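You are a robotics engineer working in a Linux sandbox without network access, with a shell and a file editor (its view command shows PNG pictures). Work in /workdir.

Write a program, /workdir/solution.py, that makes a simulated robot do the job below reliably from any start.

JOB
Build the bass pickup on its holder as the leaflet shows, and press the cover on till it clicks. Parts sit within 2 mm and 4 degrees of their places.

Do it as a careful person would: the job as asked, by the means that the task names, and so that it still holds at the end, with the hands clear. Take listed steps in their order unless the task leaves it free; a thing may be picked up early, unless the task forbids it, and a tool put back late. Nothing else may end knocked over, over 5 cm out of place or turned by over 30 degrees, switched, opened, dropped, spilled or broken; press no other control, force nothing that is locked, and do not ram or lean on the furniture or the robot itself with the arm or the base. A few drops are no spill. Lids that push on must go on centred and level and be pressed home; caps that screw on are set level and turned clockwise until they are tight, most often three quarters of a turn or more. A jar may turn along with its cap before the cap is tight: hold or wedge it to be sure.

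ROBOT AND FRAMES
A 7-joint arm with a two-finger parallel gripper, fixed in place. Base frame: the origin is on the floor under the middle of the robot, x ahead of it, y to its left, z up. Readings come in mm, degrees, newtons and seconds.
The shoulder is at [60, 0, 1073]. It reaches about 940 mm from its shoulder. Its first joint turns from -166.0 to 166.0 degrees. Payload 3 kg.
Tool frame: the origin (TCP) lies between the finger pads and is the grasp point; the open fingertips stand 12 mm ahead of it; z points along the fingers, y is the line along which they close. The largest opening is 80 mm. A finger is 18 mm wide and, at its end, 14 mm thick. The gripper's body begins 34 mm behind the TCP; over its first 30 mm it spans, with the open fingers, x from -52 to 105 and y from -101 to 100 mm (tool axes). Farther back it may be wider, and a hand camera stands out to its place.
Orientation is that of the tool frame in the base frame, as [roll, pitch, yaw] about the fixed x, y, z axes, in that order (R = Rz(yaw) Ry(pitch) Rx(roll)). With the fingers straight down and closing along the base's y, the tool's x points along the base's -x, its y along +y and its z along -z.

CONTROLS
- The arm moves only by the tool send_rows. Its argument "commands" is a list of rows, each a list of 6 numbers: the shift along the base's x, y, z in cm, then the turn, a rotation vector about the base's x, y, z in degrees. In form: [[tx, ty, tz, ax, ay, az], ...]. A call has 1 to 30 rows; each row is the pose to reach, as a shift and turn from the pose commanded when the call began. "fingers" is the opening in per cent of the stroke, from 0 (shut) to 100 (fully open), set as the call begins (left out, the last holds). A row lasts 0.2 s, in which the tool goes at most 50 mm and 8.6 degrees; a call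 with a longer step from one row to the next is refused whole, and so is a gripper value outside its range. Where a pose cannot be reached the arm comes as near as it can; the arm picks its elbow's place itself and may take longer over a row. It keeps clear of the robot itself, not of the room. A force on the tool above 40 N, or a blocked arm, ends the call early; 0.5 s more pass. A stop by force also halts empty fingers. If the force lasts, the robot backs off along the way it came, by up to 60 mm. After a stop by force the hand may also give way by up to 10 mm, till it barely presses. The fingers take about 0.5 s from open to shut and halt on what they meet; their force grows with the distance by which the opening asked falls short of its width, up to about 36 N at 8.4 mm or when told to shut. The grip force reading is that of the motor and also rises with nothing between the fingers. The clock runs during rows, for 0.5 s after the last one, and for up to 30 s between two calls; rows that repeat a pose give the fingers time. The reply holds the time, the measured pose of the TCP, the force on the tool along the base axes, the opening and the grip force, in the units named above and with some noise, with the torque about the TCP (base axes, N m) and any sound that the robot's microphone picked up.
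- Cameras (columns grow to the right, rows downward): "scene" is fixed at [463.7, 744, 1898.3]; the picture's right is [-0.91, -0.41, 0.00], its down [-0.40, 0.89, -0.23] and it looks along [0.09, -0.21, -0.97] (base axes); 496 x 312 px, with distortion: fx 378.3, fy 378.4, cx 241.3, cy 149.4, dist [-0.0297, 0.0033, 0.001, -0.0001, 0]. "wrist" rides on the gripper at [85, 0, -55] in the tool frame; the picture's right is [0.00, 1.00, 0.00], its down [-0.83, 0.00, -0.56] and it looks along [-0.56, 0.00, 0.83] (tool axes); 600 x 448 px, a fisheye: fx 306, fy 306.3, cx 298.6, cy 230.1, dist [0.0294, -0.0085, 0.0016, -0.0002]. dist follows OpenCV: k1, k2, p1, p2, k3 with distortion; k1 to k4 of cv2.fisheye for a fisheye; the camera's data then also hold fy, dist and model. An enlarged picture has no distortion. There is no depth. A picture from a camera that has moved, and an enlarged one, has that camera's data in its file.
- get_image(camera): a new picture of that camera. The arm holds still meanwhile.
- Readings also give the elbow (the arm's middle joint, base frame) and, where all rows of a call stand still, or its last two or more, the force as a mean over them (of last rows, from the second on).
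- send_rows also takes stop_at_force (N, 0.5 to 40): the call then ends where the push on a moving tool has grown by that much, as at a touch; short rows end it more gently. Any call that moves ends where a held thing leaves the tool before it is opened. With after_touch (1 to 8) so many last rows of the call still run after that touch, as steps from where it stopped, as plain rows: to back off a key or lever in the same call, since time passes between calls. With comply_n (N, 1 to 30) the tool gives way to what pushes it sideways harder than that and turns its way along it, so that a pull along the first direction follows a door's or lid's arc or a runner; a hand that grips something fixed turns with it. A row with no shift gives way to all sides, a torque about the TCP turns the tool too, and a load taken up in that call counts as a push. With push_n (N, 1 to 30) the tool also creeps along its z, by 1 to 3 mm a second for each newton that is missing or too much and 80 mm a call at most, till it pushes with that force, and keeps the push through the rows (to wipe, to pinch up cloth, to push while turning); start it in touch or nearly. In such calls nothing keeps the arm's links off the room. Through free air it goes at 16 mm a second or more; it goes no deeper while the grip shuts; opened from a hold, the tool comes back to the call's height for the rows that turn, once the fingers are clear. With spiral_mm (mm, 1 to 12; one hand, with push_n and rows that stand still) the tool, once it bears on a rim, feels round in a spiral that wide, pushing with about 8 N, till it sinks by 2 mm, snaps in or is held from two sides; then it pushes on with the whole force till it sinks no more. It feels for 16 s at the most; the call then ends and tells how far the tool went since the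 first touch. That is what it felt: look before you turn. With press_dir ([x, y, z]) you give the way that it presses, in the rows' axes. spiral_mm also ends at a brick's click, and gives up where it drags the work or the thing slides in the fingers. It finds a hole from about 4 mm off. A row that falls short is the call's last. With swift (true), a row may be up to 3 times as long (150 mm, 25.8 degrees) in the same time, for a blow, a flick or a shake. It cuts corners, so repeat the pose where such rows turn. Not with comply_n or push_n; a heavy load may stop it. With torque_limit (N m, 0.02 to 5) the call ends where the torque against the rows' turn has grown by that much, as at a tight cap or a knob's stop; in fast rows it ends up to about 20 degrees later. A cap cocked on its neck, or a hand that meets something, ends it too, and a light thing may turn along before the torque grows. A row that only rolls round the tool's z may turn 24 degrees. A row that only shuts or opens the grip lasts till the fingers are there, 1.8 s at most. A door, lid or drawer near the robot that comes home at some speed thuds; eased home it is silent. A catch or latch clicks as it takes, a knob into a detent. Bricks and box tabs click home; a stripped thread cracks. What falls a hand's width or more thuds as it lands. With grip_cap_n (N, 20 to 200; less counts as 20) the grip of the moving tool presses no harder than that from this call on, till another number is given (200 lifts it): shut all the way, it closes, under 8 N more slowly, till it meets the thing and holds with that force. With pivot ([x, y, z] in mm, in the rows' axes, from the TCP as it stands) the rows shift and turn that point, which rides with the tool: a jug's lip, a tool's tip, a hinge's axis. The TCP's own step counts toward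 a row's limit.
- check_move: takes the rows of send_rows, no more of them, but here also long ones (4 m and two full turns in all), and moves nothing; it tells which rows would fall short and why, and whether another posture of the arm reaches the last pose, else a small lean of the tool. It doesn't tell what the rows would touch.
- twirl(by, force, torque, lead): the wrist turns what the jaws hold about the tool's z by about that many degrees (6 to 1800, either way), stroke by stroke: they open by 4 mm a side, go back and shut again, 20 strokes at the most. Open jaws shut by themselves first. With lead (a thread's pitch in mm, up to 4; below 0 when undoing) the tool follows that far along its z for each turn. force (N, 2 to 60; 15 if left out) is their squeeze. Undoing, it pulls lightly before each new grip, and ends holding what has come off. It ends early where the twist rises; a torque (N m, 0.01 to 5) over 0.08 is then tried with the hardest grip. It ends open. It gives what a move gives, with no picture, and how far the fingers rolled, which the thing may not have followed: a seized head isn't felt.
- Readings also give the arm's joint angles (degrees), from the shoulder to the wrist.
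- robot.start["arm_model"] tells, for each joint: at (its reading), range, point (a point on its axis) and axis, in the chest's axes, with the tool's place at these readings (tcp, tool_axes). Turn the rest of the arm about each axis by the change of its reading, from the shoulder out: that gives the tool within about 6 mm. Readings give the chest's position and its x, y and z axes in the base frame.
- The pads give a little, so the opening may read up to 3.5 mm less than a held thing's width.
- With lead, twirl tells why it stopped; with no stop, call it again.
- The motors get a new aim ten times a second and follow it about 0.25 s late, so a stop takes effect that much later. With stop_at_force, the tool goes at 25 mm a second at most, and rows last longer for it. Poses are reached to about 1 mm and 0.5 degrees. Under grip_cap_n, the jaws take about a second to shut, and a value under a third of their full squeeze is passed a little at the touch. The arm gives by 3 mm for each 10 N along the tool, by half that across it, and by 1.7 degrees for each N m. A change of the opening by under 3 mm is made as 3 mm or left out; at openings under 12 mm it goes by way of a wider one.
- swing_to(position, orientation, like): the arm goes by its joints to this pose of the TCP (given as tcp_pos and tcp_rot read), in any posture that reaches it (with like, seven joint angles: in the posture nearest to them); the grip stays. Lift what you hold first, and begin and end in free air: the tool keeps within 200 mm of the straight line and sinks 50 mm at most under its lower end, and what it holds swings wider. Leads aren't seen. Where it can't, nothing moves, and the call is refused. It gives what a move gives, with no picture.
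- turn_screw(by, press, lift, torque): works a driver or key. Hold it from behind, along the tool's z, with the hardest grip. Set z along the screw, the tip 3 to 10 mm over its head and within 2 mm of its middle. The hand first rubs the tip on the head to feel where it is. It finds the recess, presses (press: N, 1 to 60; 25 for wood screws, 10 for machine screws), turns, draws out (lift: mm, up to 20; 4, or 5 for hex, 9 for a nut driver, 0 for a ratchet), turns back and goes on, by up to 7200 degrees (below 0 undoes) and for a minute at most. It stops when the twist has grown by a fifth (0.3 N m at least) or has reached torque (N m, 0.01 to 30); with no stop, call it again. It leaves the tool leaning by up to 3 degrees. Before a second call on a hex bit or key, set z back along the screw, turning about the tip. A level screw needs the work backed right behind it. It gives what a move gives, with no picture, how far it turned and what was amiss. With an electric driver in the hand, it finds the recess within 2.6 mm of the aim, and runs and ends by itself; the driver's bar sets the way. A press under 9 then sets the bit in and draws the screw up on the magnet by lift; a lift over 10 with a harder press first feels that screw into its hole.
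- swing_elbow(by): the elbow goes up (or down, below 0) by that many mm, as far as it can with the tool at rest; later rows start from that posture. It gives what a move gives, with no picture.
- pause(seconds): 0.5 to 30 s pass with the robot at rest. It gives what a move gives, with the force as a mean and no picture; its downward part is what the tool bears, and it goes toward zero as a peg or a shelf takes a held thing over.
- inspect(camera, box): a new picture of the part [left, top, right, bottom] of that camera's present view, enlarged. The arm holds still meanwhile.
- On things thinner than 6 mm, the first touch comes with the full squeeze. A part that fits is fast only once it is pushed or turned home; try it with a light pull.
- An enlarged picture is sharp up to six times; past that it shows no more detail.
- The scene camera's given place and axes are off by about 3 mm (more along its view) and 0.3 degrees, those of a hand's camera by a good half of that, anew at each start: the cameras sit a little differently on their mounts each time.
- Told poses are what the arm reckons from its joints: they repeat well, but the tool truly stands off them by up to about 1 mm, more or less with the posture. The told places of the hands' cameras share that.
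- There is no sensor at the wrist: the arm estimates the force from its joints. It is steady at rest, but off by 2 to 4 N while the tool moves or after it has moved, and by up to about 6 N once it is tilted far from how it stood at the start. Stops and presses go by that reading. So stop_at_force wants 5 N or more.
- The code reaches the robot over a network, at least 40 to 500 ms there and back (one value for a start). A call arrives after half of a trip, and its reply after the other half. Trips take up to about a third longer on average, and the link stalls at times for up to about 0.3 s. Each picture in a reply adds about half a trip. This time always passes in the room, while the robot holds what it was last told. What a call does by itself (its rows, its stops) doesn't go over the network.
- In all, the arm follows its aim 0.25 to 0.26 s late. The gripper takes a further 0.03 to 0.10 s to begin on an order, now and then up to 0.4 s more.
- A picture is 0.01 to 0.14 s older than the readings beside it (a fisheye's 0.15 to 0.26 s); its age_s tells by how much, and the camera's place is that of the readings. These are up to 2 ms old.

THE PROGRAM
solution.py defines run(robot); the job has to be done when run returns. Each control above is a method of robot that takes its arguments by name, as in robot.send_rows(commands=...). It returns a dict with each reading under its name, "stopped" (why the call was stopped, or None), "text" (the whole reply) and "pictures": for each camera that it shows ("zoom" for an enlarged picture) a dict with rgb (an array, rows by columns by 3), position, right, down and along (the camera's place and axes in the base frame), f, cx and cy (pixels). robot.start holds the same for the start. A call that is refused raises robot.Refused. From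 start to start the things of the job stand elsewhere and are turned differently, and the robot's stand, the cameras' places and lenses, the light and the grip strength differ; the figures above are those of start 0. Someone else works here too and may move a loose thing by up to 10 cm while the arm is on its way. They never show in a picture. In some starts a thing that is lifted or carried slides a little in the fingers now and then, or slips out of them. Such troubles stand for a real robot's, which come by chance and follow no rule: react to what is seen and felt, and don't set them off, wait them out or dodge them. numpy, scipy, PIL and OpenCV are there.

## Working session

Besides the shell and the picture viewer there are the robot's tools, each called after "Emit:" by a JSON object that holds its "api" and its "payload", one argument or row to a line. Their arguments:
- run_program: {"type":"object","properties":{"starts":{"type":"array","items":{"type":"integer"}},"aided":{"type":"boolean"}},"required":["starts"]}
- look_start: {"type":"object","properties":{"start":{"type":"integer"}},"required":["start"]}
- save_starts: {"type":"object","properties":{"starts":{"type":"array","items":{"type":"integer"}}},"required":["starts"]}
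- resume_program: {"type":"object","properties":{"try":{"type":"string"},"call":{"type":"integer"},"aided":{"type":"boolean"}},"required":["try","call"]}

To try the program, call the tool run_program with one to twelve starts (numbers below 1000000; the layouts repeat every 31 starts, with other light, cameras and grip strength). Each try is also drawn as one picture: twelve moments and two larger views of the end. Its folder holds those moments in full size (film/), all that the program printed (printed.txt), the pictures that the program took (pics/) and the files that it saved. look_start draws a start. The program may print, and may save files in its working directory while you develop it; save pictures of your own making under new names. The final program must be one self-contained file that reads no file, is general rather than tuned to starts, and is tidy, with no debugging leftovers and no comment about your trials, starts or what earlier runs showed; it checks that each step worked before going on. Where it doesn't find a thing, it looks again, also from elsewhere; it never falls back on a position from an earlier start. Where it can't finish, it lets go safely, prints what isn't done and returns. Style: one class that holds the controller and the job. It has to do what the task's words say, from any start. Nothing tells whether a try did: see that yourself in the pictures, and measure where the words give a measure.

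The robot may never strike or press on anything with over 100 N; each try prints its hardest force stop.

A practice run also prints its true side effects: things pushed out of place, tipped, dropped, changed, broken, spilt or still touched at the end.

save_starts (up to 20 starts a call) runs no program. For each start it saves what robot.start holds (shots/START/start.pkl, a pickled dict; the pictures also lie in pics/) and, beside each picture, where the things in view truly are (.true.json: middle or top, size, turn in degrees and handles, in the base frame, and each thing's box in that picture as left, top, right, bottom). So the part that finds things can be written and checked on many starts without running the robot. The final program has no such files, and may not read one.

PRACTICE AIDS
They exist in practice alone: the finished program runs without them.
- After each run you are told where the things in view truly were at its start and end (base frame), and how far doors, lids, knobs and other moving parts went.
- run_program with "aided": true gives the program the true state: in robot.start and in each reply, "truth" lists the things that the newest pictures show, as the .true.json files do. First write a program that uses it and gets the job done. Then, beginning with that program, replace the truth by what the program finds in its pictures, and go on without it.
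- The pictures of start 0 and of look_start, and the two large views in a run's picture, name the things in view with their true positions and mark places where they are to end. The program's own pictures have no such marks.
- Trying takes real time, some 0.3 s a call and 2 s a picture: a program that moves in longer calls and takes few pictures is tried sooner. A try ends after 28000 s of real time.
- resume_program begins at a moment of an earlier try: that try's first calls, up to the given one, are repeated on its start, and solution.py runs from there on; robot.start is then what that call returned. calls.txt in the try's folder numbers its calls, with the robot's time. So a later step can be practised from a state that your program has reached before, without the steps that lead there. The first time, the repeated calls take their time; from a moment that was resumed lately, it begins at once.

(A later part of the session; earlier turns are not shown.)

```bash
cd /workdir && ls && ls src tmp && cat src/a_geometry.py src/b_shapes.py
```

```text
pics
runs
shots
solution.py
src
start0
tmp
src:
a_geometry.py
b_shapes.py
c_vision.py
d_arm.py

tmp:
__pycache__
a.png
b.png
ba.pkl
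ba.py
cand.pkl
data.py
dev.py
fing.py
fing2.py
fix.pkl
kin.py
leaf.py
leaf2.py
m_scene0.png
m_scene1.png
m_scene2.png
m_scene3.png
m_wrist0.png
m_wrist1.png
mk.py
mont.py
ortho.py
ov.py
t2.py
t3.py
t4.py
t5.py
t6.py
t7.py
t8.py
t_fix.py
t_parts.py
t_parts2.py
truths.py
vis.py
"""Builds a bass pickup on its holder: baseplate, magnet, coil, four pole pieces, cover.

Units are mm, degrees and newtons. A pose is a 4 x 4 matrix in the robot's base frame.
"""
from functools import cache
from itertools import product
from types import SimpleNamespace as Record

import cv2
import numpy as np
from numpy.linalg import inv, norm
from scipy.spatial.transform import Rotation

BENCH = 900.0
AHEAD, LEFT, UP = np.eye(3)
SIDES = (1, -1)


# ---------------------------------------------------------------- geometry

def unit(v):
    return v / np.maximum(norm(v, axis=-1, keepdims=True), 1e-12)


def pose(place=(0, 0, 0), turn=(0, 0, 0)):
    """The pose with this place and this rotation vector."""
    T = np.eye(4)
    T[:3, :3] = Rotation.from_rotvec(turn, degrees=True).as_matrix()
    T[:3, 3] = place
    return T


def apply(T, points):
    return points @ T[:3, :3].T + T[:3, 3]


def nudged(T, step):
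    """T shifted by step[:3] and turned about its own origin by step[3:], in base axes."""
    moved = pose(turn=step[3:]) @ T
    moved[:3, 3] = T[:3, 3] + step[:3]
    return moved


def step_between(A, B):
    """The step with which nudged(A, step) is B."""
    turn = Rotation.from_matrix(B[:3, :3] @ A[:3, :3].T).as_rotvec(degrees=True)
    return np.r_[B[:3, 3] - A[:3, 3], turn]


def raised(T, height):
    return pose(UP * height) @ T


def tilt(T):
    return np.degrees(np.arccos(np.clip(T[2, 2], -1, 1)))


def heading(v):
    return np.degrees(np.arctan2(v[1], v[0]))


def levelled(T):
    return pose(T[:3, 3], UP * heading(T[:3, 0]))


# ---------------------------------------------------------------- shapes
# An edge is a row of sample points: place, direction, and the normals of its two faces.
# A shape has its origin in the middle of its underside and its length along x.

def line(a, b, normal, other_normal, step=2.0):
    a, b = np.array(a, float), np.array(b, float)
    count = max(2, round(norm(b - a) / step))
    places = a + (np.arange(count)[:, None] + 0.5) / count * (b - a)
    return np.c_[places, np.tile(np.r_[unit(b - a), normal, other_normal], (count, 1))]


def arc(centre, radius, up=1, out=1, span=(0, 360), step=1.5):
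    first, last = np.radians(span)
    count = max(2, round((last - first) * radius / step))
    angles = first + (last - first) * (np.arange(count) + 0.5) / count
    spokes = np.c_[np.cos(angles), np.sin(angles), 0 * angles]
    return np.c_[centre + radius * spokes, np.cross(UP, spokes),
                 np.tile(UP * up, (count, 1)), spokes * out]


def rim(centre, hx, hy, radius=0.4, up=1, step=2.0):
    """The edge round a level rectangle with rounded corners."""
    x, y, edges = hx - radius, hy - radius, []
    for s in SIDES:
        if x > 1:
            edges.append(line((-x, s * hy, 0), (x, s * hy, 0), UP * up, LEFT * s, step))
        if y > 1:
            edges.append(line((s * hx, -y, 0), (s * hx, y, 0), UP * up, AHEAD * s, step))
    if radius > 2:
        for k, corner in enumerate([(x, y, 0), (-x, y, 0), (-x, -y, 0), (x, -y, 0)]):
            edges.append(arc(corner, radius, up, span=(90 * k, 90 * k + 90), step=step))
    return np.vstack(edges) + np.r_[centre, np.zeros(9)]


def block(x, y, hx, hy, bottom, top):
    return x, y, (bottom + top) / 2, hx, hy, (top - bottom) / 2


def shape(name, edges, blocks, rods=(), **more):
    """Edges show in pictures, blocks fill the solid, rods (x, y, bottom, top, radius) are round."""
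    edges, blocks = np.vstack(edges), np.array(blocks, float).reshape(-1, 6)
    return Record(name=name, edges=edges, middles=blocks[:, :3], halves=blocks[:, 3:], rods=rods,
                  size=abs(edges[:, :3]).max(0), **more)


def middle(form, T):
    return apply(T, UP * form.size[2] / 2)


def plate_shape():
    edges, blocks = [], [block(0, 0, 44.5, 16.5, 0, 2), block(0, 0, 56.5, 5, 0, 2)]
    for z, up in ((2, 1), (0, -1)):
        body, ears = rim((0, 0, z), 46.4, 16.5, 6.5, up), rim((0, 0, z), 58, 6.5, 5.4, up)
        edges += [body[abs(body[:, 1]) > 7.3], ears[abs(ears[:, 0]) > 47.4]]
    for s in SIDES:
        edges += [arc((s * 52, 0, 2), 2.15, out=-1, step=0.8), arc((s * 39, 0, 16.2), 0.67, step=0.8)]
        blocks.append(block(s * 39, 0, 1.2, 1.2, 2, 15.5))
        for x, y, hx, hy in ((33.35, 0, 0.75, 4), (21.8, 7.7, 5, 0.75), (21.8, -7.7, 5, 0.75)):
            edges.append(rim((s * x, y, 6.1), hx, hy, step=1.2))
            blocks.append(block(s * x, y, hx, hy, 2, 5.8))
    return shape("baseplate", edges, blocks, [(s * 39, 0, 2, 13, 1.5) for s in SIDES])


def magnet_shape():
    edges = [rim((0, 0, 6), 32, 6.25, step=1.5), rim((0, 0, 0), 32, 6.25, up=-1, step=1.5)]
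    edges += [line((32 * s, 6.25 * t, 0), (32 * s, 6.25 * t, 6), AHEAD * s, LEFT * t, 1.5)
              for s, t in product(SIDES, SIDES)]
    return shape("magnet", edges, [block(0, 0, 32, 6.25, 0, 6)])


def coil_shape():
    edges = [rim((0, 0, z), 43, 12.5, 9.4, up) for z, up in ((13.8, 1), (12.6, -1), (0, -1))]
    edges += [arc((x, 0, 13.8), 5, out=-1) for x in POLE_PLACES]
    edges += [arc((s * 39, 0, 13.8), 1.92, out=-1, step=1) for s in SIDES]
    blocks = [block(0, 0, hx, hy, 0, 13.8) for hx, hy in ((34, 12.5), (40, 9.5), (43, 4))]
    return shape("coil", edges, blocks)


def pole_shape():
    edges = [arc((0, 0, 19.05), 4.05, step=0.8), arc((0, 0, 0.5), 4.76, up=-1, step=0.8)]
    blocks = [block(0, 0, hx, hy, 0, 19.05) for hx, hy in ((4.2, 2.2), (2.2, 4.2))]
    return shape("pole piece", edges, blocks, [(0, 0, 1, 18, 4.76)])


def cover_shape():
    edges = [rim((0, 0, 23.4), 45.4, 14.8, 5.95), rim((0, 0, 22.8), 46, 15.4, 6.55),
             rim((0, 0, 0), 46, 15.4, 6.55, up=-1)]
    edges += [arc((x, 0, 23.4), 5.2, out=-1) for x in POLE_PLACES]
    return shape("cover", edges, [block(0, 0, 41, 15.4, 0, 22.8), block(0, 0, 46, 10.5, 0, 22.8)])


def holder_shape():
    edges = [rim((0, 0, 21.3), 70, 36, 1.5, step=3), rim((0, 0, 0), 70, 36, 1.5, up=-1, step=3)]
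    blocks = [block(0, 0, 70, 36, 0, 21.3)]
    for s in SIDES:
        tab = rim((0, s * 47, 3), 11.2, 11.2)
        edges += [tab[abs(tab[:, 1]) > 37], arc((s * 52, 0, 29.7), 0.58, step=0.4)]
        blocks += [block(0, s * 47, 11.2, 11.2, 0, 3), block(0, s * 47, 3, 3, 3, 6),
                   block(s * 52, 0, 1.2, 1.2, 21, 29)]
    return shape("holder", edges, blocks, [(s * 52, 0, 22.5, 26, 1.6) for s in SIDES])


def board_shape():
    slabs = [(0, 45, 105, 0, 9), (67, 36, 32, 9, 17), (-5.5, 40, 5, 9, 17), (-65.5, 40, 5, 9, 17)]
    edges = [rim((0, y, top), hx, hy, step=3) for y, hx, hy, _, top in slabs]
    return shape("parts board", edges, [block(0, *slab) for slab in slabs])


def leaflet_shape():
    """A leaning sheet in its own plane, y up its face: border, grid and the darkest drawings."""
    edges = [rim((0, 155, 0), 210, 152, step=12), rim((151, 68.5, 0), 45, 23.5, step=6)]
    edges += [line((-202, y, 0), (202, y, 0), UP, UP, 16) for y in (143, 276)]
    edges += [line((x, 10, 0), (x, 276, 0), UP, UP, 16) for x in (-101, 0, 101)]
    for centre in ((-151.5, 208, 0), (50.5, 74, 0)):
        corners = np.add(centre, [(-45, 2, 0), (-21, 26, 0), (45, -1, 0), (21, -26, 0)])
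        edges += [line(a, b, UP, UP, 6) for a, b in zip(corners, np.roll(corners, 1, 0))]
    return shape("leaflet", edges, [block(0, 155, 211, 153, -8, 0), block(0, 100, 200, 100, -170, 0)])


def solid(name, blocks, step):
    """A shape made of blocks alone."""
    edges = []
    for row in blocks:
        centre, half = np.array(row[:3]), np.array(row[3:])
        for axis, s, t in product(range(3), SIDES, SIDES):
            ends = centre + half * np.roll([(-1, s, t), (1, s, t)], axis, 1)
            edges += [line(*ends, UP, UP, step), np.c_[ends, np.zeros((2, 9))]]
    return shape(name, edges, blocks)


@cache
def fingers_shape(opening, stroke=0):
    """Both fingers in the tool's frame, with the room they sweep in closing by stroke."""
    steps = ((8.8, -stroke / 2, 14.3, -6, 12), (10, 9, 20, -15, -6), (11, 11, 26, -37, -15))
    return solid("fingers", [block(0, s * (opening + inner + outer) / 2, hx, (outer - inner) / 2, back, front)
                             for s in SIDES for hx, inner, outer, back, front in steps], 4)


def pads_shape(opening):
    """The edges of the finger pads that the wrist camera sees."""
    ends = [((8.8, 9.27, -4.5), (8.8, 9.27, 7)), ((7, 8.25, -5.67), (-7, 8.25, -5.67)),
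            ((6.56, 1, 11.2), (6.76, 9, 11.2)), ((-8.7, 0.7, -5.67), (-8.7, 7.5, -5.67)),
            ((8.8, 0.7, -5.67), (8.8, 9, -5.67)), ((8.8, -0.15, -5), (8.8, -0.15, 0)),
            ((-8.7, -0.15, -5), (-8.7, -0.15, 0))]
    edges = [line(*(np.array(pair) + LEFT * opening / 2) * (1, s, 1), AHEAD, AHEAD, 0.6)
             for pair in ends for s in SIDES]
    return shape("pads", edges, [block(0, 0, 0, 0, 0, 0)])


POLE_PLACES = (-28.5, -9.5, 9.5, 28.5)
PLATE, MAGNET, COIL, POLE, COVER = plate_shape(), magnet_shape(), coil_shape(), pole_shape(), cover_shape()
HOLDER, BOARD, LEAFLET = holder_shape(), board_shape(), leaflet_shape()
PALM = solid("palm", [block(0, 0, 21, 101, -46, -35), block(0, 0, 31, 103, -105, -46),
                      block(-27, 0, 27, 15, -85, -43), block(88, 0, 20, 14, -80, -51),
                      block(55, 0, 30, 8, -100, -72)], 12)
LEAN = pose(turn=(60, 0, 0))
```

```bash
cd /workdir && cat src/c_vision.py
```

```text
# ---------------------------------------------------------------- vision

def make_view(rgb, T, f, centre, covers=()):
    """A pinhole picture; covers are things that hid parts of it."""
    opponent = np.float32([[0.33, 1.1, 0.55], [0.34, -1.1, 0.55], [0.33, 0, -1.1]])
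    image = cv2.GaussianBlur(np.float32(rgb) @ opponent, (0, 0), 0.7)
    return Record(rgb=rgb, image=image, T=T, f=f, centre=np.array(centre), covers=list(covers))


def project(view, points):
    local = (points - view.T[:3, 3]) @ view.T[:3, :3]
    return local[..., :2] / np.maximum(local[..., 2:], 1) * view.f + view.centre


def sample(image, pixels):
    return cv2.remap(image, np.float32(pixels), None, cv2.INTER_LINEAR, borderMode=cv2.BORDER_REPLICATE)


def inside(view, pixels, margin):
    return ((pixels > margin) & (pixels < np.array(view.rgb.shape[1::-1]) - 1 - margin)).all(-1)


def hidden(points, eye, form, shrink):
    """Which points the shape's blocks hide from the eye, all in the shape's frame."""
    rays = (eye - points + 1e-9)[:, None]
    mid = (form.middles - points[:, None]) / rays
    half = np.maximum(form.halves - shrink, 0) / abs(rays)
    enter, leave = (mid - half).max(2), (mid + half).min(2)
    return ((enter < leave) & (leave > 0) & (enter < 1)).any(1)


def unhidden(view, points, covers=()):
    seen = inside(view, project(view, points), 4)
    for thing in [*view.covers, *covers]:
        back = inv(thing.T)
        seen[seen] = ~hidden(apply(back, points[seen]), apply(back, view.T[:3, 3]), thing.shape, -0.5)
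    return seen


def edges_facing(form, T, eye):
    """Places and directions of the edge points that the shape at T shows to the eye."""
    eye, edges = apply(inv(T), eye), [form.edges]
    for x, y, bottom, top, radius in form.rods:
        front = unit((eye - (x, y, 0)) * (1, 1, 0))
        for side in np.outer(SIDES, np.cross(UP, front) * radius):
            edges.append(line(side + (x, y, bottom), side + (x, y, top), front, front, 1.2))
    places, along, normal, other = np.hsplit(np.vstack(edges), 4)
    rays = unit(eye - places)
    shown = np.maximum((normal * rays).sum(1), (other * rays).sum(1)) > 0.08
    shown &= (abs((along * rays).sum(1)) < 0.97) & ~hidden(places + rays * 0.3, eye, form, 0.35)
    return apply(T, places[shown]), along[shown] @ T[:3, :3].T


def outline(form, T, view, covers=()):
    places, along = edges_facing(form, T, view.T[:3, 3])
    seen = unhidden(view, places, covers)
    return places[seen], along[seen]


def edges_near(view, places, along, reach):
    """For each edge point: the direction across it, offsets of picture edges, their strength, px/mm."""
    pixels = project(view, places)
    tangent = unit(project(view, places + along * 0.1) - pixels)
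    across = unit(np.cross(along, places - view.T[:3, 3]))
    normal = tangent[:, ::-1] * (1, -1)
    scale = ((project(view, places + across * 0.1) - pixels) * normal).sum(1) * 10
    normal, scale = normal * np.sign(scale)[:, None], abs(scale)
    span = max(reach * np.median(scale), 2)
    step = max(0.5, span / 12)
    steps = np.arange(-np.ceil(span / step) - 2, np.ceil(span / step) + 3) * step
    taps = np.arange(-2, 3) * np.clip(np.median(scale) * 0.3, 0.7, 2)
    probes = pixels[:, None] + normal[:, None] * steps[:, None]
    profile = np.mean([sample(view.image, probes + tangent[:, None] * tap) for tap in taps], 0)
    slope = norm(profile[:, 2:] - profile[:, :-2], axis=2) / (2 * step)
    before, peak, after = slope[:, :-2], slope[:, 1:-1], slope[:, 2:]
    shift = np.clip(0.5 * (before - after) / np.minimum(before - 2 * peak + after, -1e-6), -0.5, 0.5)
    strength = np.where((peak >= before) & (peak > after), peak ** 2 / (peak ** 2 + 9), 0)
    return across, (steps[2:-2] + step * shift) / scale[:, None], strength, scale


def fit(form, T, views, reaches, spread, covers=(), expected=None):
    """Fits the shape's edges to the views. Returns the pose and the share of edges that agree.

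    reaches: how far from the edges each round searches; spread: how far the pose may
    lie from the expected one, as shifts and turns along the base's axes.
    """
    expected = T if expected is None else expected
    stiffness = np.diag(1 / np.square(np.array(spread, float)))
    for reach in reaches:
        found = []
        for view in views:
            places, along = outline(form, T, view, covers)
            if len(places) > 5:
                across, offsets, strength, scale = edges_near(view, places, along, reach)
                levers = np.c_[across, np.radians(np.cross(places - T[:3, 3], across))]
                found.append((levers, offsets, strength, scale))
        if not found:
            return T, 0.0
        step, pull = np.zeros(6), stiffness @ step_between(T, expected)
        for softness in (0.6, 0.45, 0.3, 0.25):
            matrix, vector, agreement = stiffness, pull, []
            for levers, offsets, strength, scale in found:
                width = np.maximum(reach * softness, 0.6 / scale)
                weights = strength / (1 + ((offsets - (levers @ step)[:, None]) / width[:, None]) ** 2) ** 2
                best = np.arange(len(weights)), weights.argmax(1)
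                agreement.append(weights[best])
                weighted = levers.T * (0.1 * weights[best] / width ** 2)
                matrix, vector = matrix + weighted @ levers, vector + weighted @ offsets[best]
            step = np.linalg.solve(matrix, vector)
        T = nudged(T, step)
    return T, float(np.concatenate(agreement).mean())


def bird_view(views, frame, half_x, half_y, grain):
    """Joins views from one place, the widest first, into one that looks straight down on frame."""
    xs, ys = np.arange(-half_x, half_x, grain), np.arange(half_y, -half_y, -grain)
    ground = apply(frame, np.dstack([*np.meshgrid(xs, ys), np.zeros((len(ys), len(xs)))]))
    picture = None
    for view in views:
        pixels = project(view, ground)
        tile = sample(np.float32(view.rgb), pixels)
        border = np.minimum(pixels, np.array(view.rgb.shape[1::-1]) - 1 - pixels).min(2)
        if picture is None:
            picture = tile
        elif (border > 0).any():
            gain = np.median(((picture[..., 2] + 1) / (tile[..., 2] + 1))[border > 0])
            blend = np.float32(np.clip(border / 12, 0, 1))[..., None]
            picture += blend * (tile * gain - picture)
    eye = apply(inv(frame), views[0].T[:3, 3])
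    centre = (eye[0] + half_x) / grain, (half_y - eye[1]) / grain
    return make_view(picture, frame @ pose(eye, (180, 0, 0)), eye[2] / grain, centre, views[0].covers)


def edge_field(view, blur):
    """Edge density, whatever the contrast, as cosine and sine of twice the edges' angle."""
    dx, dy = (cv2.Sobel(view.image, -1, *order, scale=1 / 8) for order in ((1, 0), (0, 1)))
    xx, yy, xy = (dx * dx).sum(2), (dy * dy).sum(2), (dx * dy).sum(2)
    level = cv2.GaussianBlur(xx + yy, (0, 0), 2) + 6
    field = np.dstack([yy - xx, -2 * xy]) / level[..., None]
    return cv2.GaussianBlur(field, (0, 0), blur) * blur / 2


def propose(form, stance, view, grain, turns, count):
    """Where in a bird view the shape, posed as stance over the bench, matches best."""
    height = view.T[2, 3] - BENCH
    stride = grain * view.f / height
    field = edge_field(view, 0.8 * stride)
    rows, columns = (np.array(field.shape[:2]) / stride).astype(int)
    places, along = edges_facing(form, stance, UP * 1e4)
    places, along = (a[::max(1, len(a) // 80)] for a in (places, along))
    pad = int(norm(places[:, :2], axis=1).max() / grain) + 2
    grid = np.dstack(np.meshgrid(np.arange(-pad, columns + pad), np.arange(-pad, rows + pad))) * stride
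    levels, bins = np.round(places[:, 2] / 2) * 2, np.radians(np.arange(16) * 22.5)
    layers = {}
    for z in set(levels):
        pixels = view.centre + (grid - view.centre) * height / (height - z)
        layer = cv2.remap(field, np.float32(pixels), None, cv2.INTER_LINEAR)
        layers[z] = [np.clip(layer @ np.float32([np.cos(a), np.sin(a)]), -0.2, 0.6) for a in bins]
    best, best_turn = np.full((rows, columns), -1e3, np.float32), np.zeros((rows, columns))
    for turn in turns:
        to_picture = view.T[:3, :2].T @ pose(turn=UP * turn)[:3, :3]
        shifts = np.round(places[:, :2] @ to_picture[:, :2].T / grain).astype(int) + pad
        kinds = np.round(heading(to_picture @ along.T) / 11.25).astype(int) % 16
        score = np.zeros_like(best)
        for (u, v), kind, z in zip(shifts, kinds, levels):
            score += layers[z][kind][v:v + rows, u:u + columns]
        best_turn[score > best] = turn
        best = np.maximum(best, score)
    found = []
    for _ in range(count):
        v, u = np.unravel_index(best.argmax(), best.shape)
        place = apply(view.T, np.r_[(np.array([u, v]) * stride - view.centre) / view.f, 1] * height)
        found.append((pose(place, UP * best_turn[v, u]) @ stance, best[v, u] / len(places)))
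        cv2.circle(best, (int(u), int(v)), max(4, pad // 4), -1e3, -1)
    return found


def match(form, poses, view, blur):
    """How well the edges of a flat shape match the view at each of many poses."""
    field, scores = edge_field(view, blur), []
    for some in np.array_split(np.float32(poses), len(poses) // 2000 + 1):
        turned = some[:, :3, :3].transpose(0, 2, 1)
        places = form.edges[:, :3] @ turned + some[:, None, :3, 3]
        pixels = project(view, places)
        x, y = unit(project(view, places + form.edges[:, 3:6] @ turned) - pixels).transpose(2, 0, 1)
        c, s = sample(field, pixels).transpose(2, 0, 1)
        agreement = np.clip(c * (x * x - y * y) + s * 2 * x * y, -0.2, 0.6)
        scores.append((agreement * inside(view, pixels, 2)).mean(1))
    return np.concatenate(scores)


def tones(view):
    """Maps from 0 to 1 of how much greyer and how much darker than the bench each pixel is."""
    colour = np.log(cv2.GaussianBlur(np.float32(view.rgb), (0, 0), 1.2) + 8)
    bright = colour[::4, ::4][colour[::4, ::4].mean(2) > np.median(colour[::4, ::4].mean(2))]
    colour -= np.median(bright, 0)
    grey = np.clip((colour[..., 2] - colour[..., 0]) / 0.14, 0, 1)
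    return grey, np.clip((-colour.mean(2) - 0.4) / 0.3, 0, 1)


def contrast(form, T, view, tone):
    """How much more of the tone lies just within the shape's outline than round it."""
    places, along = edges_facing(form, T, T[:3, 3] + UP * 1e4)
    out = unit(np.cross(UP, along))
    out *= np.sign(((places - middle(form, T)) * out).sum(1))[:, None]
    within, around = sample(tone, project(view, np.array([places - 2.5 * out, places + 6 * out])))
    return within.mean() - around.mean()
```

```bash
cd /workdir && cat src/d_arm.py
```

```text
# ---------------------------------------------------------------- room and arm

def thing(form, T, **more):
    return Record(shape=form, T=T, **more)


def distance(points, body):
    """Signed distance of each point from the body's blocks."""
    beyond = abs(apply(inv(body.T), points)[..., None, :] - body.shape.middles) - body.shape.halves
    return (norm(np.maximum(beyond, 0), axis=-1) + np.minimum(beyond.max(-1), 0)).min(-1)


def gap(body, others, enough=12.0):
    """The least distance of the body from the others, told up to enough."""
    least = enough
    for other in others:
        for a, b in ((body, other), (other, body)):
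            points = apply(a.T, a.shape.edges[:, :3])
            near = (abs(apply(inv(b.T), points)) < b.shape.size + enough).all(1)
            if near.any():
                least = min(least, distance(points[near], b).min())
    return least


def lowest(body):
    return apply(body.T, body.shape.edges[:, :3])[:, 2].min()


def arm_model(start):
    """Joint axes, and balls (link, centre, radius) that enclose the arm, at the model's own posture."""
    told, chest = start["arm_model"], np.array(start["chest position"])
    points, axes = chest + told["point"], unit(np.array(told["axis"]))
    tool = pose(chest + told["tcp"])
    tool[:3, :3] = Rotation.from_matrix(np.transpose(told["tool_axes"])).as_matrix()
    shoulder, elbow, wrist, flange = points[[1, 3, 4, 6]]
    out = unit(flange - wrist - axes[6] * ((flange - wrist) @ axes[6]))
    balls = [(2, shoulder + axes[2] * d, 58) for d in (130, 175, 220)]
    balls += [(2, elbow + axes[3] * d, 55) for d in (-58, -20, 20, 58)]
    balls += [(2, (elbow + shoulder + axes[2] * 240) / 2 - axes[3] * 30, 55),
              (3, (elbow + wrist - axes[4] * 310) / 2 + axes[3] * 30, 55)]
    balls += [(4, wrist - axes[4] * back + axes[5] * aside, radius) for back, aside, radius in (
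        (300, 0, 57), (260, 0, 56), (220, 10, 53), (185, 45, 43), (150, 70, 35), (115, 78, 35),
        (80, 82, 37), (45, 82, 42), (0, 80, 50), (0, 35, 52), (0, -5, 52))]
    balls += [(5, wrist + out * ahead + axes[6] * down, 47)
              for ahead, down in ((44, 0), (88, -35), (88, 5), (88, 45))]
    balls += [(6, apply(tool, np.array([0, y, -128])), 46) for y in (-40, 0, 40)]
    links, centres, radii = map(np.array, zip(*balls))
    return Record(at=np.array(told["at"]), limits=np.array(told["range"]), points=points, axes=axes,
                  tool=tool, links=links, centres=np.c_[centres, np.ones(len(balls))], radii=radii)


def link_frames(arm, postures):
    """For each posture, how each of the seven links has moved from the model's posture."""
    T, frames = np.eye(4), []
    for angles, point, axis in zip((np.atleast_2d(postures) - arm.at).T, arm.points, arm.axes):
        joint = np.tile(np.eye(4), (len(angles), 1, 1))
        joint[:, :3, :3] = Rotation.from_rotvec(np.outer(angles, axis), degrees=True).as_matrix()
        joint[:, :3, 3] = point - joint[:, :3, :3] @ point
        T = T @ joint
        frames.append(T)
    return np.stack(frames, 1)


def tool_poses(arm, postures):
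    return link_frames(arm, postures)[:, 6] @ arm.tool


def arm_gap(arm, postures, body):
    centres = np.einsum("nkij,kj->nki", link_frames(arm, postures)[:, arm.links, :3], arm.centres)
    return (np.minimum(distance(centres, body), centres[..., 2] - BENCH) - arm.radii).min(1)


def postures_for(arm, goals, swivel):
    """Elbow-up postures for the tool poses with the third joint at swivel, and which of them hold."""
    goals = np.asarray(goals)
    postures = np.tile([0.0, 30, 0, 85, 0, 70, 0], (len(goals), 1)) + np.outer(swivel, [-0.45, 0, 1, 0, -0.3, 0, 0])
    postures[:, 0] += heading((goals[:, :3, 3] - arm.points[0]).T)
    postures[:, 6] = heading((goals[:, :3, :1] * tool_poses(arm, postures)[:, :3, :2]).sum(1).T)
    for _ in range(20):
        frames = link_frames(arm, postures)
        tools = frames[:, 6] @ arm.tool
        turns = Rotation.from_matrix(goals[:, :3, :3] @ tools[:, :3, :3].transpose(0, 2, 1)).as_rotvec()
        errors = np.c_[(goals - tools)[:, :3, 3] / 300, turns]
        axes = np.einsum("nkij,kj->nki", frames[..., :3, :3], arm.axes)
        points = np.einsum("nkij,kj->nki", frames[..., :3, :3], arm.points) + frames[..., :3, 3]
        effects = np.concatenate([np.cross(axes, tools[:, None, :3, 3] - points) / 300, axes], 2)
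        effects[:, 2] = 0
        damping = np.eye(6) * (1e-4 + 0.05 * (errors ** 2).sum(1))[:, None, None]
        steps = (effects @ np.linalg.solve(effects.transpose(0, 2, 1) @ effects + damping, errors[..., None]))[..., 0]
        postures += np.degrees(steps / np.maximum(1, 2 * abs(steps).max(1, keepdims=True)))
        postures[:, 3] = np.maximum(postures[:, 3], 30)
    centre = arm.limits[6].mean()
    postures[:, 6] = (postures[:, 6] - centre + 180) % 360 - 180 + centre
    free = ((postures > arm.limits[:, 0] + 6) & (postures < arm.limits[:, 1] - 6)).all(1)
    return postures, free & (norm(errors, axis=1) < 1e-3) & (postures[:, 3] > STRAIGHTEST_ELBOW)


STRAIGHTEST_ELBOW = 40
DOWN = pose(turn=(180, 0, 0))
```

```bash
cd /workdir && cat tmp/data.py; echo ------; cat tmp/t_fix.py; echo ------; cat tmp/t_parts.py; echo ------; cat tmp/t_parts2.py; echo -----; cat solution.py; echo; echo ----; cat tmp/fing2.py | head -80
```

```text
import sys,pickle,glob,json,time,os
sys.path.insert(0,'/workdir/tmp')
for f in sorted(glob.glob('/workdir/src/[a-d]_*.py')): exec(compile(open(f).read(),f,'exec'))
from truths import truths
NAMES={'pickup baseplate':'baseplate','bar magnet':'magnet','wound coil':'coil','pole piece':'pole piece','pickup cover':'cover','leaflet':'leaflet','pickup parts board':'parts board'}
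def toview(z):
    T=np.eye(4); T[:3,:3]=Rotation.from_matrix(np.array([z['right'],z['down'],z['along']]).T).as_matrix(); T[:3,3]=z['position']
    return make_view(z['rgb'],T,z['f'],(z['cx'],z['cy']))
_T=truths()
def load(s):
    L=pickle.load(open(glob.glob(f'/workdir/runs/01[123]_start{s}/log.pkl')[0],'rb')); T=list(_T[s])
    for l in L:
        for t in l[2]['truth'] or []:
            if 'size' in t and not any(u['name']==t['name'] and norm(np.subtract(u['centre'],t['centre']))<5 for u in T): T.append(t)
    return L,[dict(t,name=NAMES[t['name']]) for t in T if t['name'] in NAMES]
def draw(v,items,sc=1,im=None,col=(255,0,255),covers=()):
    if im is None: im=cv2.resize(np.clip(v.rgb,0,255).astype('u1')[:,:,::-1],None,fx=sc,fy=sc,interpolation=cv2.INTER_CUBIC if sc>1 else cv2.INTER_AREA)
    for m,T in items:
        P,D=outline(m,T,v,covers); uv=(project(v,P)+.5)*sc-.5
        for u in uv: cv2.circle(im,(int(u[0]*16),int(u[1]*16)),11,col,-1,cv2.LINE_AA,4)
    return im
def montage(ims,nc,out='/workdir/tmp/a.png'):
    H=max(i.shape[0] for i in ims);W=max(i.shape[1] for i in ims)
    ims=[cv2.copyMakeBorder(i,0,H-i.shape[0],0,W-i.shape[1],0) for i in ims]
    while len(ims)%nc: ims.append(ims[0]*0)
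    cv2.imwrite(out,np.vstack([np.hstack(ims[i:i+nc]) for i in range(0,len(ims),nc)]))
------
from data import *
out={}
for s in range(31):
    L,T=load(s); v=toview(L[0][1]); t=time.time()
    b=bird_view([v],pose((*v.T[:2,3],BENCH)),450,450,1.4); o=f'{s} '; out[s]={}
    for form,grain,turns in ((HOLDER,2.5,range(0,180,3)),(BOARD,2.5,range(0,360,3))):
        c=propose(form,pose(),b,grain,turns,1); out[s][form.name]=fit(form,c[0][0],[v],(6,4,3,2),(8,8,.5,.1,.1,3))[0]
    H=out[s]['holder']; sc=toview(pickle.load(open(f'/workdir/shots/{s}/start.pkl','rb'))['pictures']['scene'])
    shifts=np.array([pose((x,y,0))@LEAN for x in range(-168,169,8) for y in range(100,240,5)])
    poses=np.concatenate([H@pose(turn=UP*(a+k))@shifts for a in (0,180) for k in range(-10,11,2)])
    m1=match(LEAFLET,poses,v,3); m2=match(LEAFLET,poses,sc,2)
    tr=[x for x in T if x['name']=='leaflet']
    for m in (m1,m2,m1+m2):
        k=m.argmax(); far=norm(poses[:,:3,3]-poses[k,:3,3],axis=1)>40; P=poses[k]
        P,f=fit(LEAFLET,P,[v],(8,6,4,3),(8,8,.5,.1,.1,2))
        o+=f'| {m[k]:.2f}/{m[far].max():.2f} {f:.2f} '
        if tr: o+=str((inv(pose([*tr[0]['centre'][:2],900],UP*tr[0]['yaw'])@pose((0,-98.5,0)))@P)[:2,3].round().astype(int))+f" {(heading(P[:3,0])-tr[0]['yaw']+180)%360-180:.0f} "
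    out[s]['leaflet']=P
    print(o,round(time.time()-t,1),flush=True)
pickle.dump(out,open('/workdir/tmp/fix.pkl','wb'))
------
from data import *
from multiprocessing import Pool
cv2.setNumThreads(1)
F=pickle.load(open('fix.pkl','rb'))
def bird(s):
    L,T=load(s); V=[toview(l[1]) for l in L if l[0] in('base','tile')]
    if not V: return None,None,T
    b=bird_view(V,F[s]['holder']@pose(turn=UP*180*((inv(F[s]['holder'])@F[s]['leaflet'])[1,3]<0))@pose((-30,0,0)),330,180,.5)
    return b,V,T
def one(s):
    b,V,T=bird(s); t=time.time(); R=[]
    if b is None: return s,R,T,0
    for form,stance,grain,turns,n in ((PLATE,pose(UP*10),1.5,range(0,180,4),4),(MAGNET,pose(UP*8),1.2,range(0,180,5),6),(MAGNET,pose((0,3,8),(90,0,0)),1.2,range(0,180,5),4),(COIL,pose(),1.2,range(0,180,4),3),(COVER,pose(),1.2,range(0,180,4),3),(POLE,pose(),.7,[0],24),(POLE,pose((-9.5,0,4.76),(0,90,0)),1,range(0,180,12),10)):
        for k,(P,sc) in enumerate(propose(form,stance,b,grain,turns,n)):
            Q,f=fit(form,P,[b],(3,2,1.5,1),(4,4,8,8,8,4) if form is not POLE else (3,3,1,.1,.1,5))
            mid=apply(Q,UP*form.size[2]/2)
            ok=[x for x in T if x['name']==form.name and norm(mid[:2]-x['centre'][:2])<7]
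            R.append(dict(name=form.name,side=tilt(stance)>45,k=k,sc=sc,f=f,T=Q,P=P,ok=ok[0] if ok else None))
    return s,R,T,time.time()-t
if __name__=='__main__':
    res=Pool(2).map(one,range(31)); pickle.dump(res,open('cand.pkl','wb'))
    for s,R,T,t in res:
        o=f'{s} {t:.0f}s'
        for name,side in (('baseplate',0),('magnet',0),('magnet',1),('coil',0),('cover',0),('pole piece',0),('pole piece',1)):
            r=[x for x in R if x['name']==name and x['side']==side]
            if not r: continue
            g=[x for x in r if x['ok']]; bad=[x for x in r if not x['ok']]
            o+=f" |{name[:3]} "+' '.join(f"{x['sc']*100:.0f},{x['f']*100:.0f}" for x in g[:4 if name=='pole piece' and not side else 1])+(f" x{max(x['sc'] for x in bad)*100:.0f},{max(x['f'] for x in bad)*100:.0f}" if bad else '')
        print(o)
------
from t_parts import *
def one(s):
    b,V,T=bird(s); t=time.time(); R=[]
    if b is None: return s,R,T,0
    grey,dark=tones(b); covers=[Record(shape=LEAFLET,T=F[s]['leaflet'])]
    for form,stance,grain,turns,n,tone in ((MAGNET,pose(UP*8),1.2,range(0,180,5),20,grey*dark),(MAGNET,pose((0,3,8),(90,0,0)),1.2,range(0,180,5),30,grey*dark),(POLE,pose(),.7,[0],60,grey*(1-dark)),(POLE,pose((-9.5,0,4.76),(0,90,0)),1,range(0,180,12),150,grey*(1-dark))):
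        for k,(P,sc) in enumerate(propose(form,stance,b,grain,turns,n)):
            mid=middle(form,P)
            if not unhidden(b,mid[None],covers)[0]: continue
            if form is POLE and any(norm(mid[:2]-x['centre'][:2])<(x['size'][0]/2+5) and abs((inv(pose(x['centre'],UP*x['yaw']))@np.r_[mid,1])[1])<x['size'][1]/2+5 for x in T if x['name'] in('baseplate','cover','coil','magnet')): continue
            ok=[x for x in T if x['name']==form.name and norm(mid[:2]-x['centre'][:2])<9]
            R.append(dict(name=form.name,side=tilt(stance)>45,k=k,sc=sc,f=contrast(form,P,b,tone),P=P,ok=ok[0] if ok else None,h=apply(inv(F[s]['holder']),mid)))
    return s,R,T,time.time()-t
if __name__=='__main__':
    res=Pool(2).map(one,range(31)); pickle.dump(res,open('cand.pkl','wb'))
    for s,R,T,t in res:
        o=f'{s}'
        for name,side in (('magnet',0),('magnet',1),('pole piece',0),('pole piece',1)):
            r=sorted([x for x in R if x['name']==name and x['side']==side],key=lambda x:-x['sc']-.3*x['f'])
            if not r: continue
            g=[x for x in r if x['ok']]; bad=[x for x in r if not x['ok']]
            if name=='pole piece' and side: g=[x for x in g if x['ok']['centre'][2]<907]
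            o+=f" |"+' '.join(f"{x['sc']*100:.0f},{x['f']*100:.0f}" for x in g[:4 if name=='pole piece' and not side else 1])+''.join(f" x{x['sc']*100:.0f},{x['f']*100:.0f}"+(f"@{x['h'][0]:.0f},{x['h'][1]:.0f}" if name!='magnet' else '') for x in bad[:1])
        print(o)
-----
import sys; sys.path.insert(0,'/workdir/tmp')
from data import *
def run(robot):
    arm=arm_model(robot.start); np.set_printoptions(precision=2,suppress=True)
    def tool(r): 
        T=pose(r['tcp_pos']); T[:3,:3]=Rotation.from_euler('xyz',r['tcp_rot'],degrees=True).as_matrix(); return T
    def swing(G,sw):
        q,ok=postures_for(arm,[G],[sw]); t=time.time()
        r=robot.swing_to(position=G[:3,3].tolist(),orientation=Rotation.from_matrix(G[:3,:3]).as_euler('xyz',degrees=True).tolist(),like=q[0].tolist())
        print('swing',ok,q[0].round(),np.array(r['joint angles'])-q[0],step_between(G,tool(r)),r['time_s'],round(time.time()-t,1)); return r
    def sim(q,d,n):
        T=tool_poses(arm,q)[0]
        for k in range(n*3):
            G=nudged(T,d*min(1,(k+1)/(n*2))); Fr=link_frames(arm,q)[0]; t=Fr[6]@arm.tool; e=step_between(t,G); e[3:]=np.radians(e[3:])
            a=np.einsum('kij,kj->ki',Fr[:,:3,:3],arm.axes); p=np.einsum('kij,kj->ki',Fr[:,:3,:3],arm.points)+Fr[:,:3,3]
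            q=q+np.degrees(np.linalg.pinv(np.c_[np.cross(a,t[:3,3]-p),a].T)@e)
        return q
    def rows(r0,d,n,hold=0,**kw):
        d=np.array(d,float); t=time.time()
        r=robot.send_rows(commands=[list(d*min(1,(k+1)/n)/[10,10,10,1,1,1]) for k in range(n+hold)],**kw)
        print('rows',d,n,'err',step_between(tool(r0),tool(r))-d,'q',np.array(r['joint angles']).round(),'sim',(sim(np.array(r0['joint angles']),d,max(n,4))-r['joint angles']).round(),r['force'],r['stopped'],r['time_s'],round(time.time()-t,1)); return r
    r=rows(robot.start,[0,0,60,0,0,0],2)
    r=swing(pose((400,500,1200))@DOWN@pose(turn=UP*140),-35)
    G=pose((330,680,1030),UP*50)@DOWN@pose(turn=LEFT*40)
    r=swing(G,-75)
    r=rows(r,[0,0,0,0,0,0],3)
    r=rows(r,[0,0,-30,0,0,0],3)
    r=rows(r,[0,0,-30,0,0,0],10)
    r=rows(r,[0,0,60,0,0,0],2)
    r=rows(r,[60,-200,0,0,0,-40],6)
    r=swing(pose((450,400,1030))@DOWN@pose(turn=UP*180),0)
    for d in ([.1,0,0],[.2,0,0],[0,.3,0],[-.5,0,0],[0,0,-.3],[0,0,1],[0,-1,0],[2,2,0]): r=rows(r,d+[0,0,0],1)
    r=rows(r,[0,0,0,0,0,.3],1); r=rows(r,[0,0,0,.3,0,0],1)
    r=rows(r,[30,0,0,0,0,0],1); r=rows(r,[0,0,0,0,0,0],1); r=rows(r,[-30,0,0,0,0,0],1,2);  r=rows(r,[0,0,0,0,0,0],1)
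    r=rows(r,[-100,100,0,0,0,90],12)
    r=rows(r,[0,0,-110,0,0,0],4,fingers=0)
    r=rows(r,[0,0,-14,0,0,0],14,stop_at_force=5); print(r['tcp_pos'],r['text'])
    r=rows(r,[0,0,0,0,0,0],3); print(r['tcp_pos'])
    r=rows(r,[0,0,-2,0,0,0],2,2); print(r['tcp_pos'])
    r=rows(r,[0,0,-2,0,0,0],2,2); print(r['tcp_pos'])
    r=rows(r,[0,0,10,0,0,0],2,2); print(r['tcp_pos'])

----
import sys,pickle,glob; sys.path.insert(0,'/workdir/tmp')
from fing import *
X=np.array([1.,0,0])
def pads(p,w):
    E=[]
    for s in (1,-1):
        y=lambda d:s*(w/2+d)
        E+=[line((p['xa'],y(p['ya']),-4.5),(p['xa'],y(p['ya']),7),X,X,.6),line((7,y(p['yb']),p['zb']),(-7,y(p['yb']),p['zb']),X,X,.6),
            line((p['xc'],y(1),11.2),(p['xe'],y(9),11.2),X,X,.6),line((p['xd'],y(.7),p['zb']),(p['xd'],y(7.5),p['zb']),X,X,.6),line((p['xa'],y(.7),p['zb']),(p['xa'],y(9),p['zb']),X,X,.6),
            line((p['xa'],y(p['yi']),-5),(p['xa'],y(p['yi']),0),X,X,.6),line((p['xd'],y(p['yi']),-5),(p['xd'],y(p['yi']),0),X,X,.6)]
    return model(E,[(0,0,0,0,0,0)])
p=dict(xa=8.8,ya=9.33,yb=8.24,zb=-5.6,xc=6.5,xe=6.7,xd=-8.68,yi=-.1)
D=[load(f) for f in sorted(glob.glob('runs/009*/log.pkl'))]
for V in D:
    for v in V[:3]: v.w=80.
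    V[3].w=24.
T=[]
for V in D:
    c=[fit(pads(p,80),pose([a*.55+.83*e,b,a*.83-.55*e]),V[:2],(3,2,1.5,1,.6),(3,3,3,.2,.2,.2),T0=np.eye(4)) for a in (-2,0,2) for b in (-2.5,0,2.5) for e in (-2,2)]
    t,s=max(c,key=lambda x:x[1]); T.append(t); print(t[:3,3].round(2),round(s,2),sum(x[1]>s-.02 for x in c),Rotation.from_matrix(t[:3,:3]).as_rotvec(degrees=True).round(2))
for reach in [1,1,.8,.6,.5,.4,.4,.3,.3,.3,.3,.3]:
    n=len(p)+3*len(D); A=np.zeros((n,n)); b=np.zeros(n); sc_=[]
    for k,V in enumerate(D):
        for v in V:
            m=pads(p,v.w); ok=outline(m,T[k],v,mask=True); P,Dd=outline(m,T[k],v)
            N,off,st,gain=find_edges(v,P,Dd,reach); sc=np.maximum(reach*.4,.6/gain)[:,None]
            w=st/(1+(off/sc)**2)**2; kk=w.argmax(1); i=np.arange(len(kk)); r=off[i,kk]; w=w[i,kk]; sc_.append(w.mean())
            J=np.zeros((len(P),n)); J[:,len(p)+3*k:len(p)+3*k+3]=N
            for j,a in enumerate(p): J[:,j]=((pads({**p,a:p[a]+1e-5},v.w).edges-m.edges)[ok,:3]*N).sum(1)/1e-5
            A+=J.T@(J*w[:,None]); b+=J.T@(w*r)
        s=slice(len(p)+3*k,len(p)+3*k+3); A[s,s]+=np.eye(3)*.05; b[s]-=T[k][:3,3]*.05
    A[0,0]+=1e4
    d=np.linalg.solve(A,b)
    for j,a in enumerate(p): p[a]+=d[j]
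    for k in range(len(D)): T[k][:3,3]+=d[len(p)+3*k:][:3]
print({a:round(float(x),2) for a,x in p.items()},np.mean(sc_))
for k,V in enumerate(D):
    print(T[k][:3,3].round(2),(V[0].T[:3,3]-T[k][:3,3]).round(2),[(np.round(fit(pads(p,U[0].w),T[k],U,(1,.6,.4),(3,3,3,.2,.2,.2))[0][:3,3]-T[k][:3,3],2)).tolist() for U in (V[:2],V[2:3],V[3:])])
print(np.mean([t[:3,3] for t in T],0))
ims=[draw(v,[(pads(p,v.w),T[k])]) for k in (1,) for v in (D[k][0],D[k][2],D[k][3])]
cv2.imwrite('tmp/a.png',np.hstack(ims))
```

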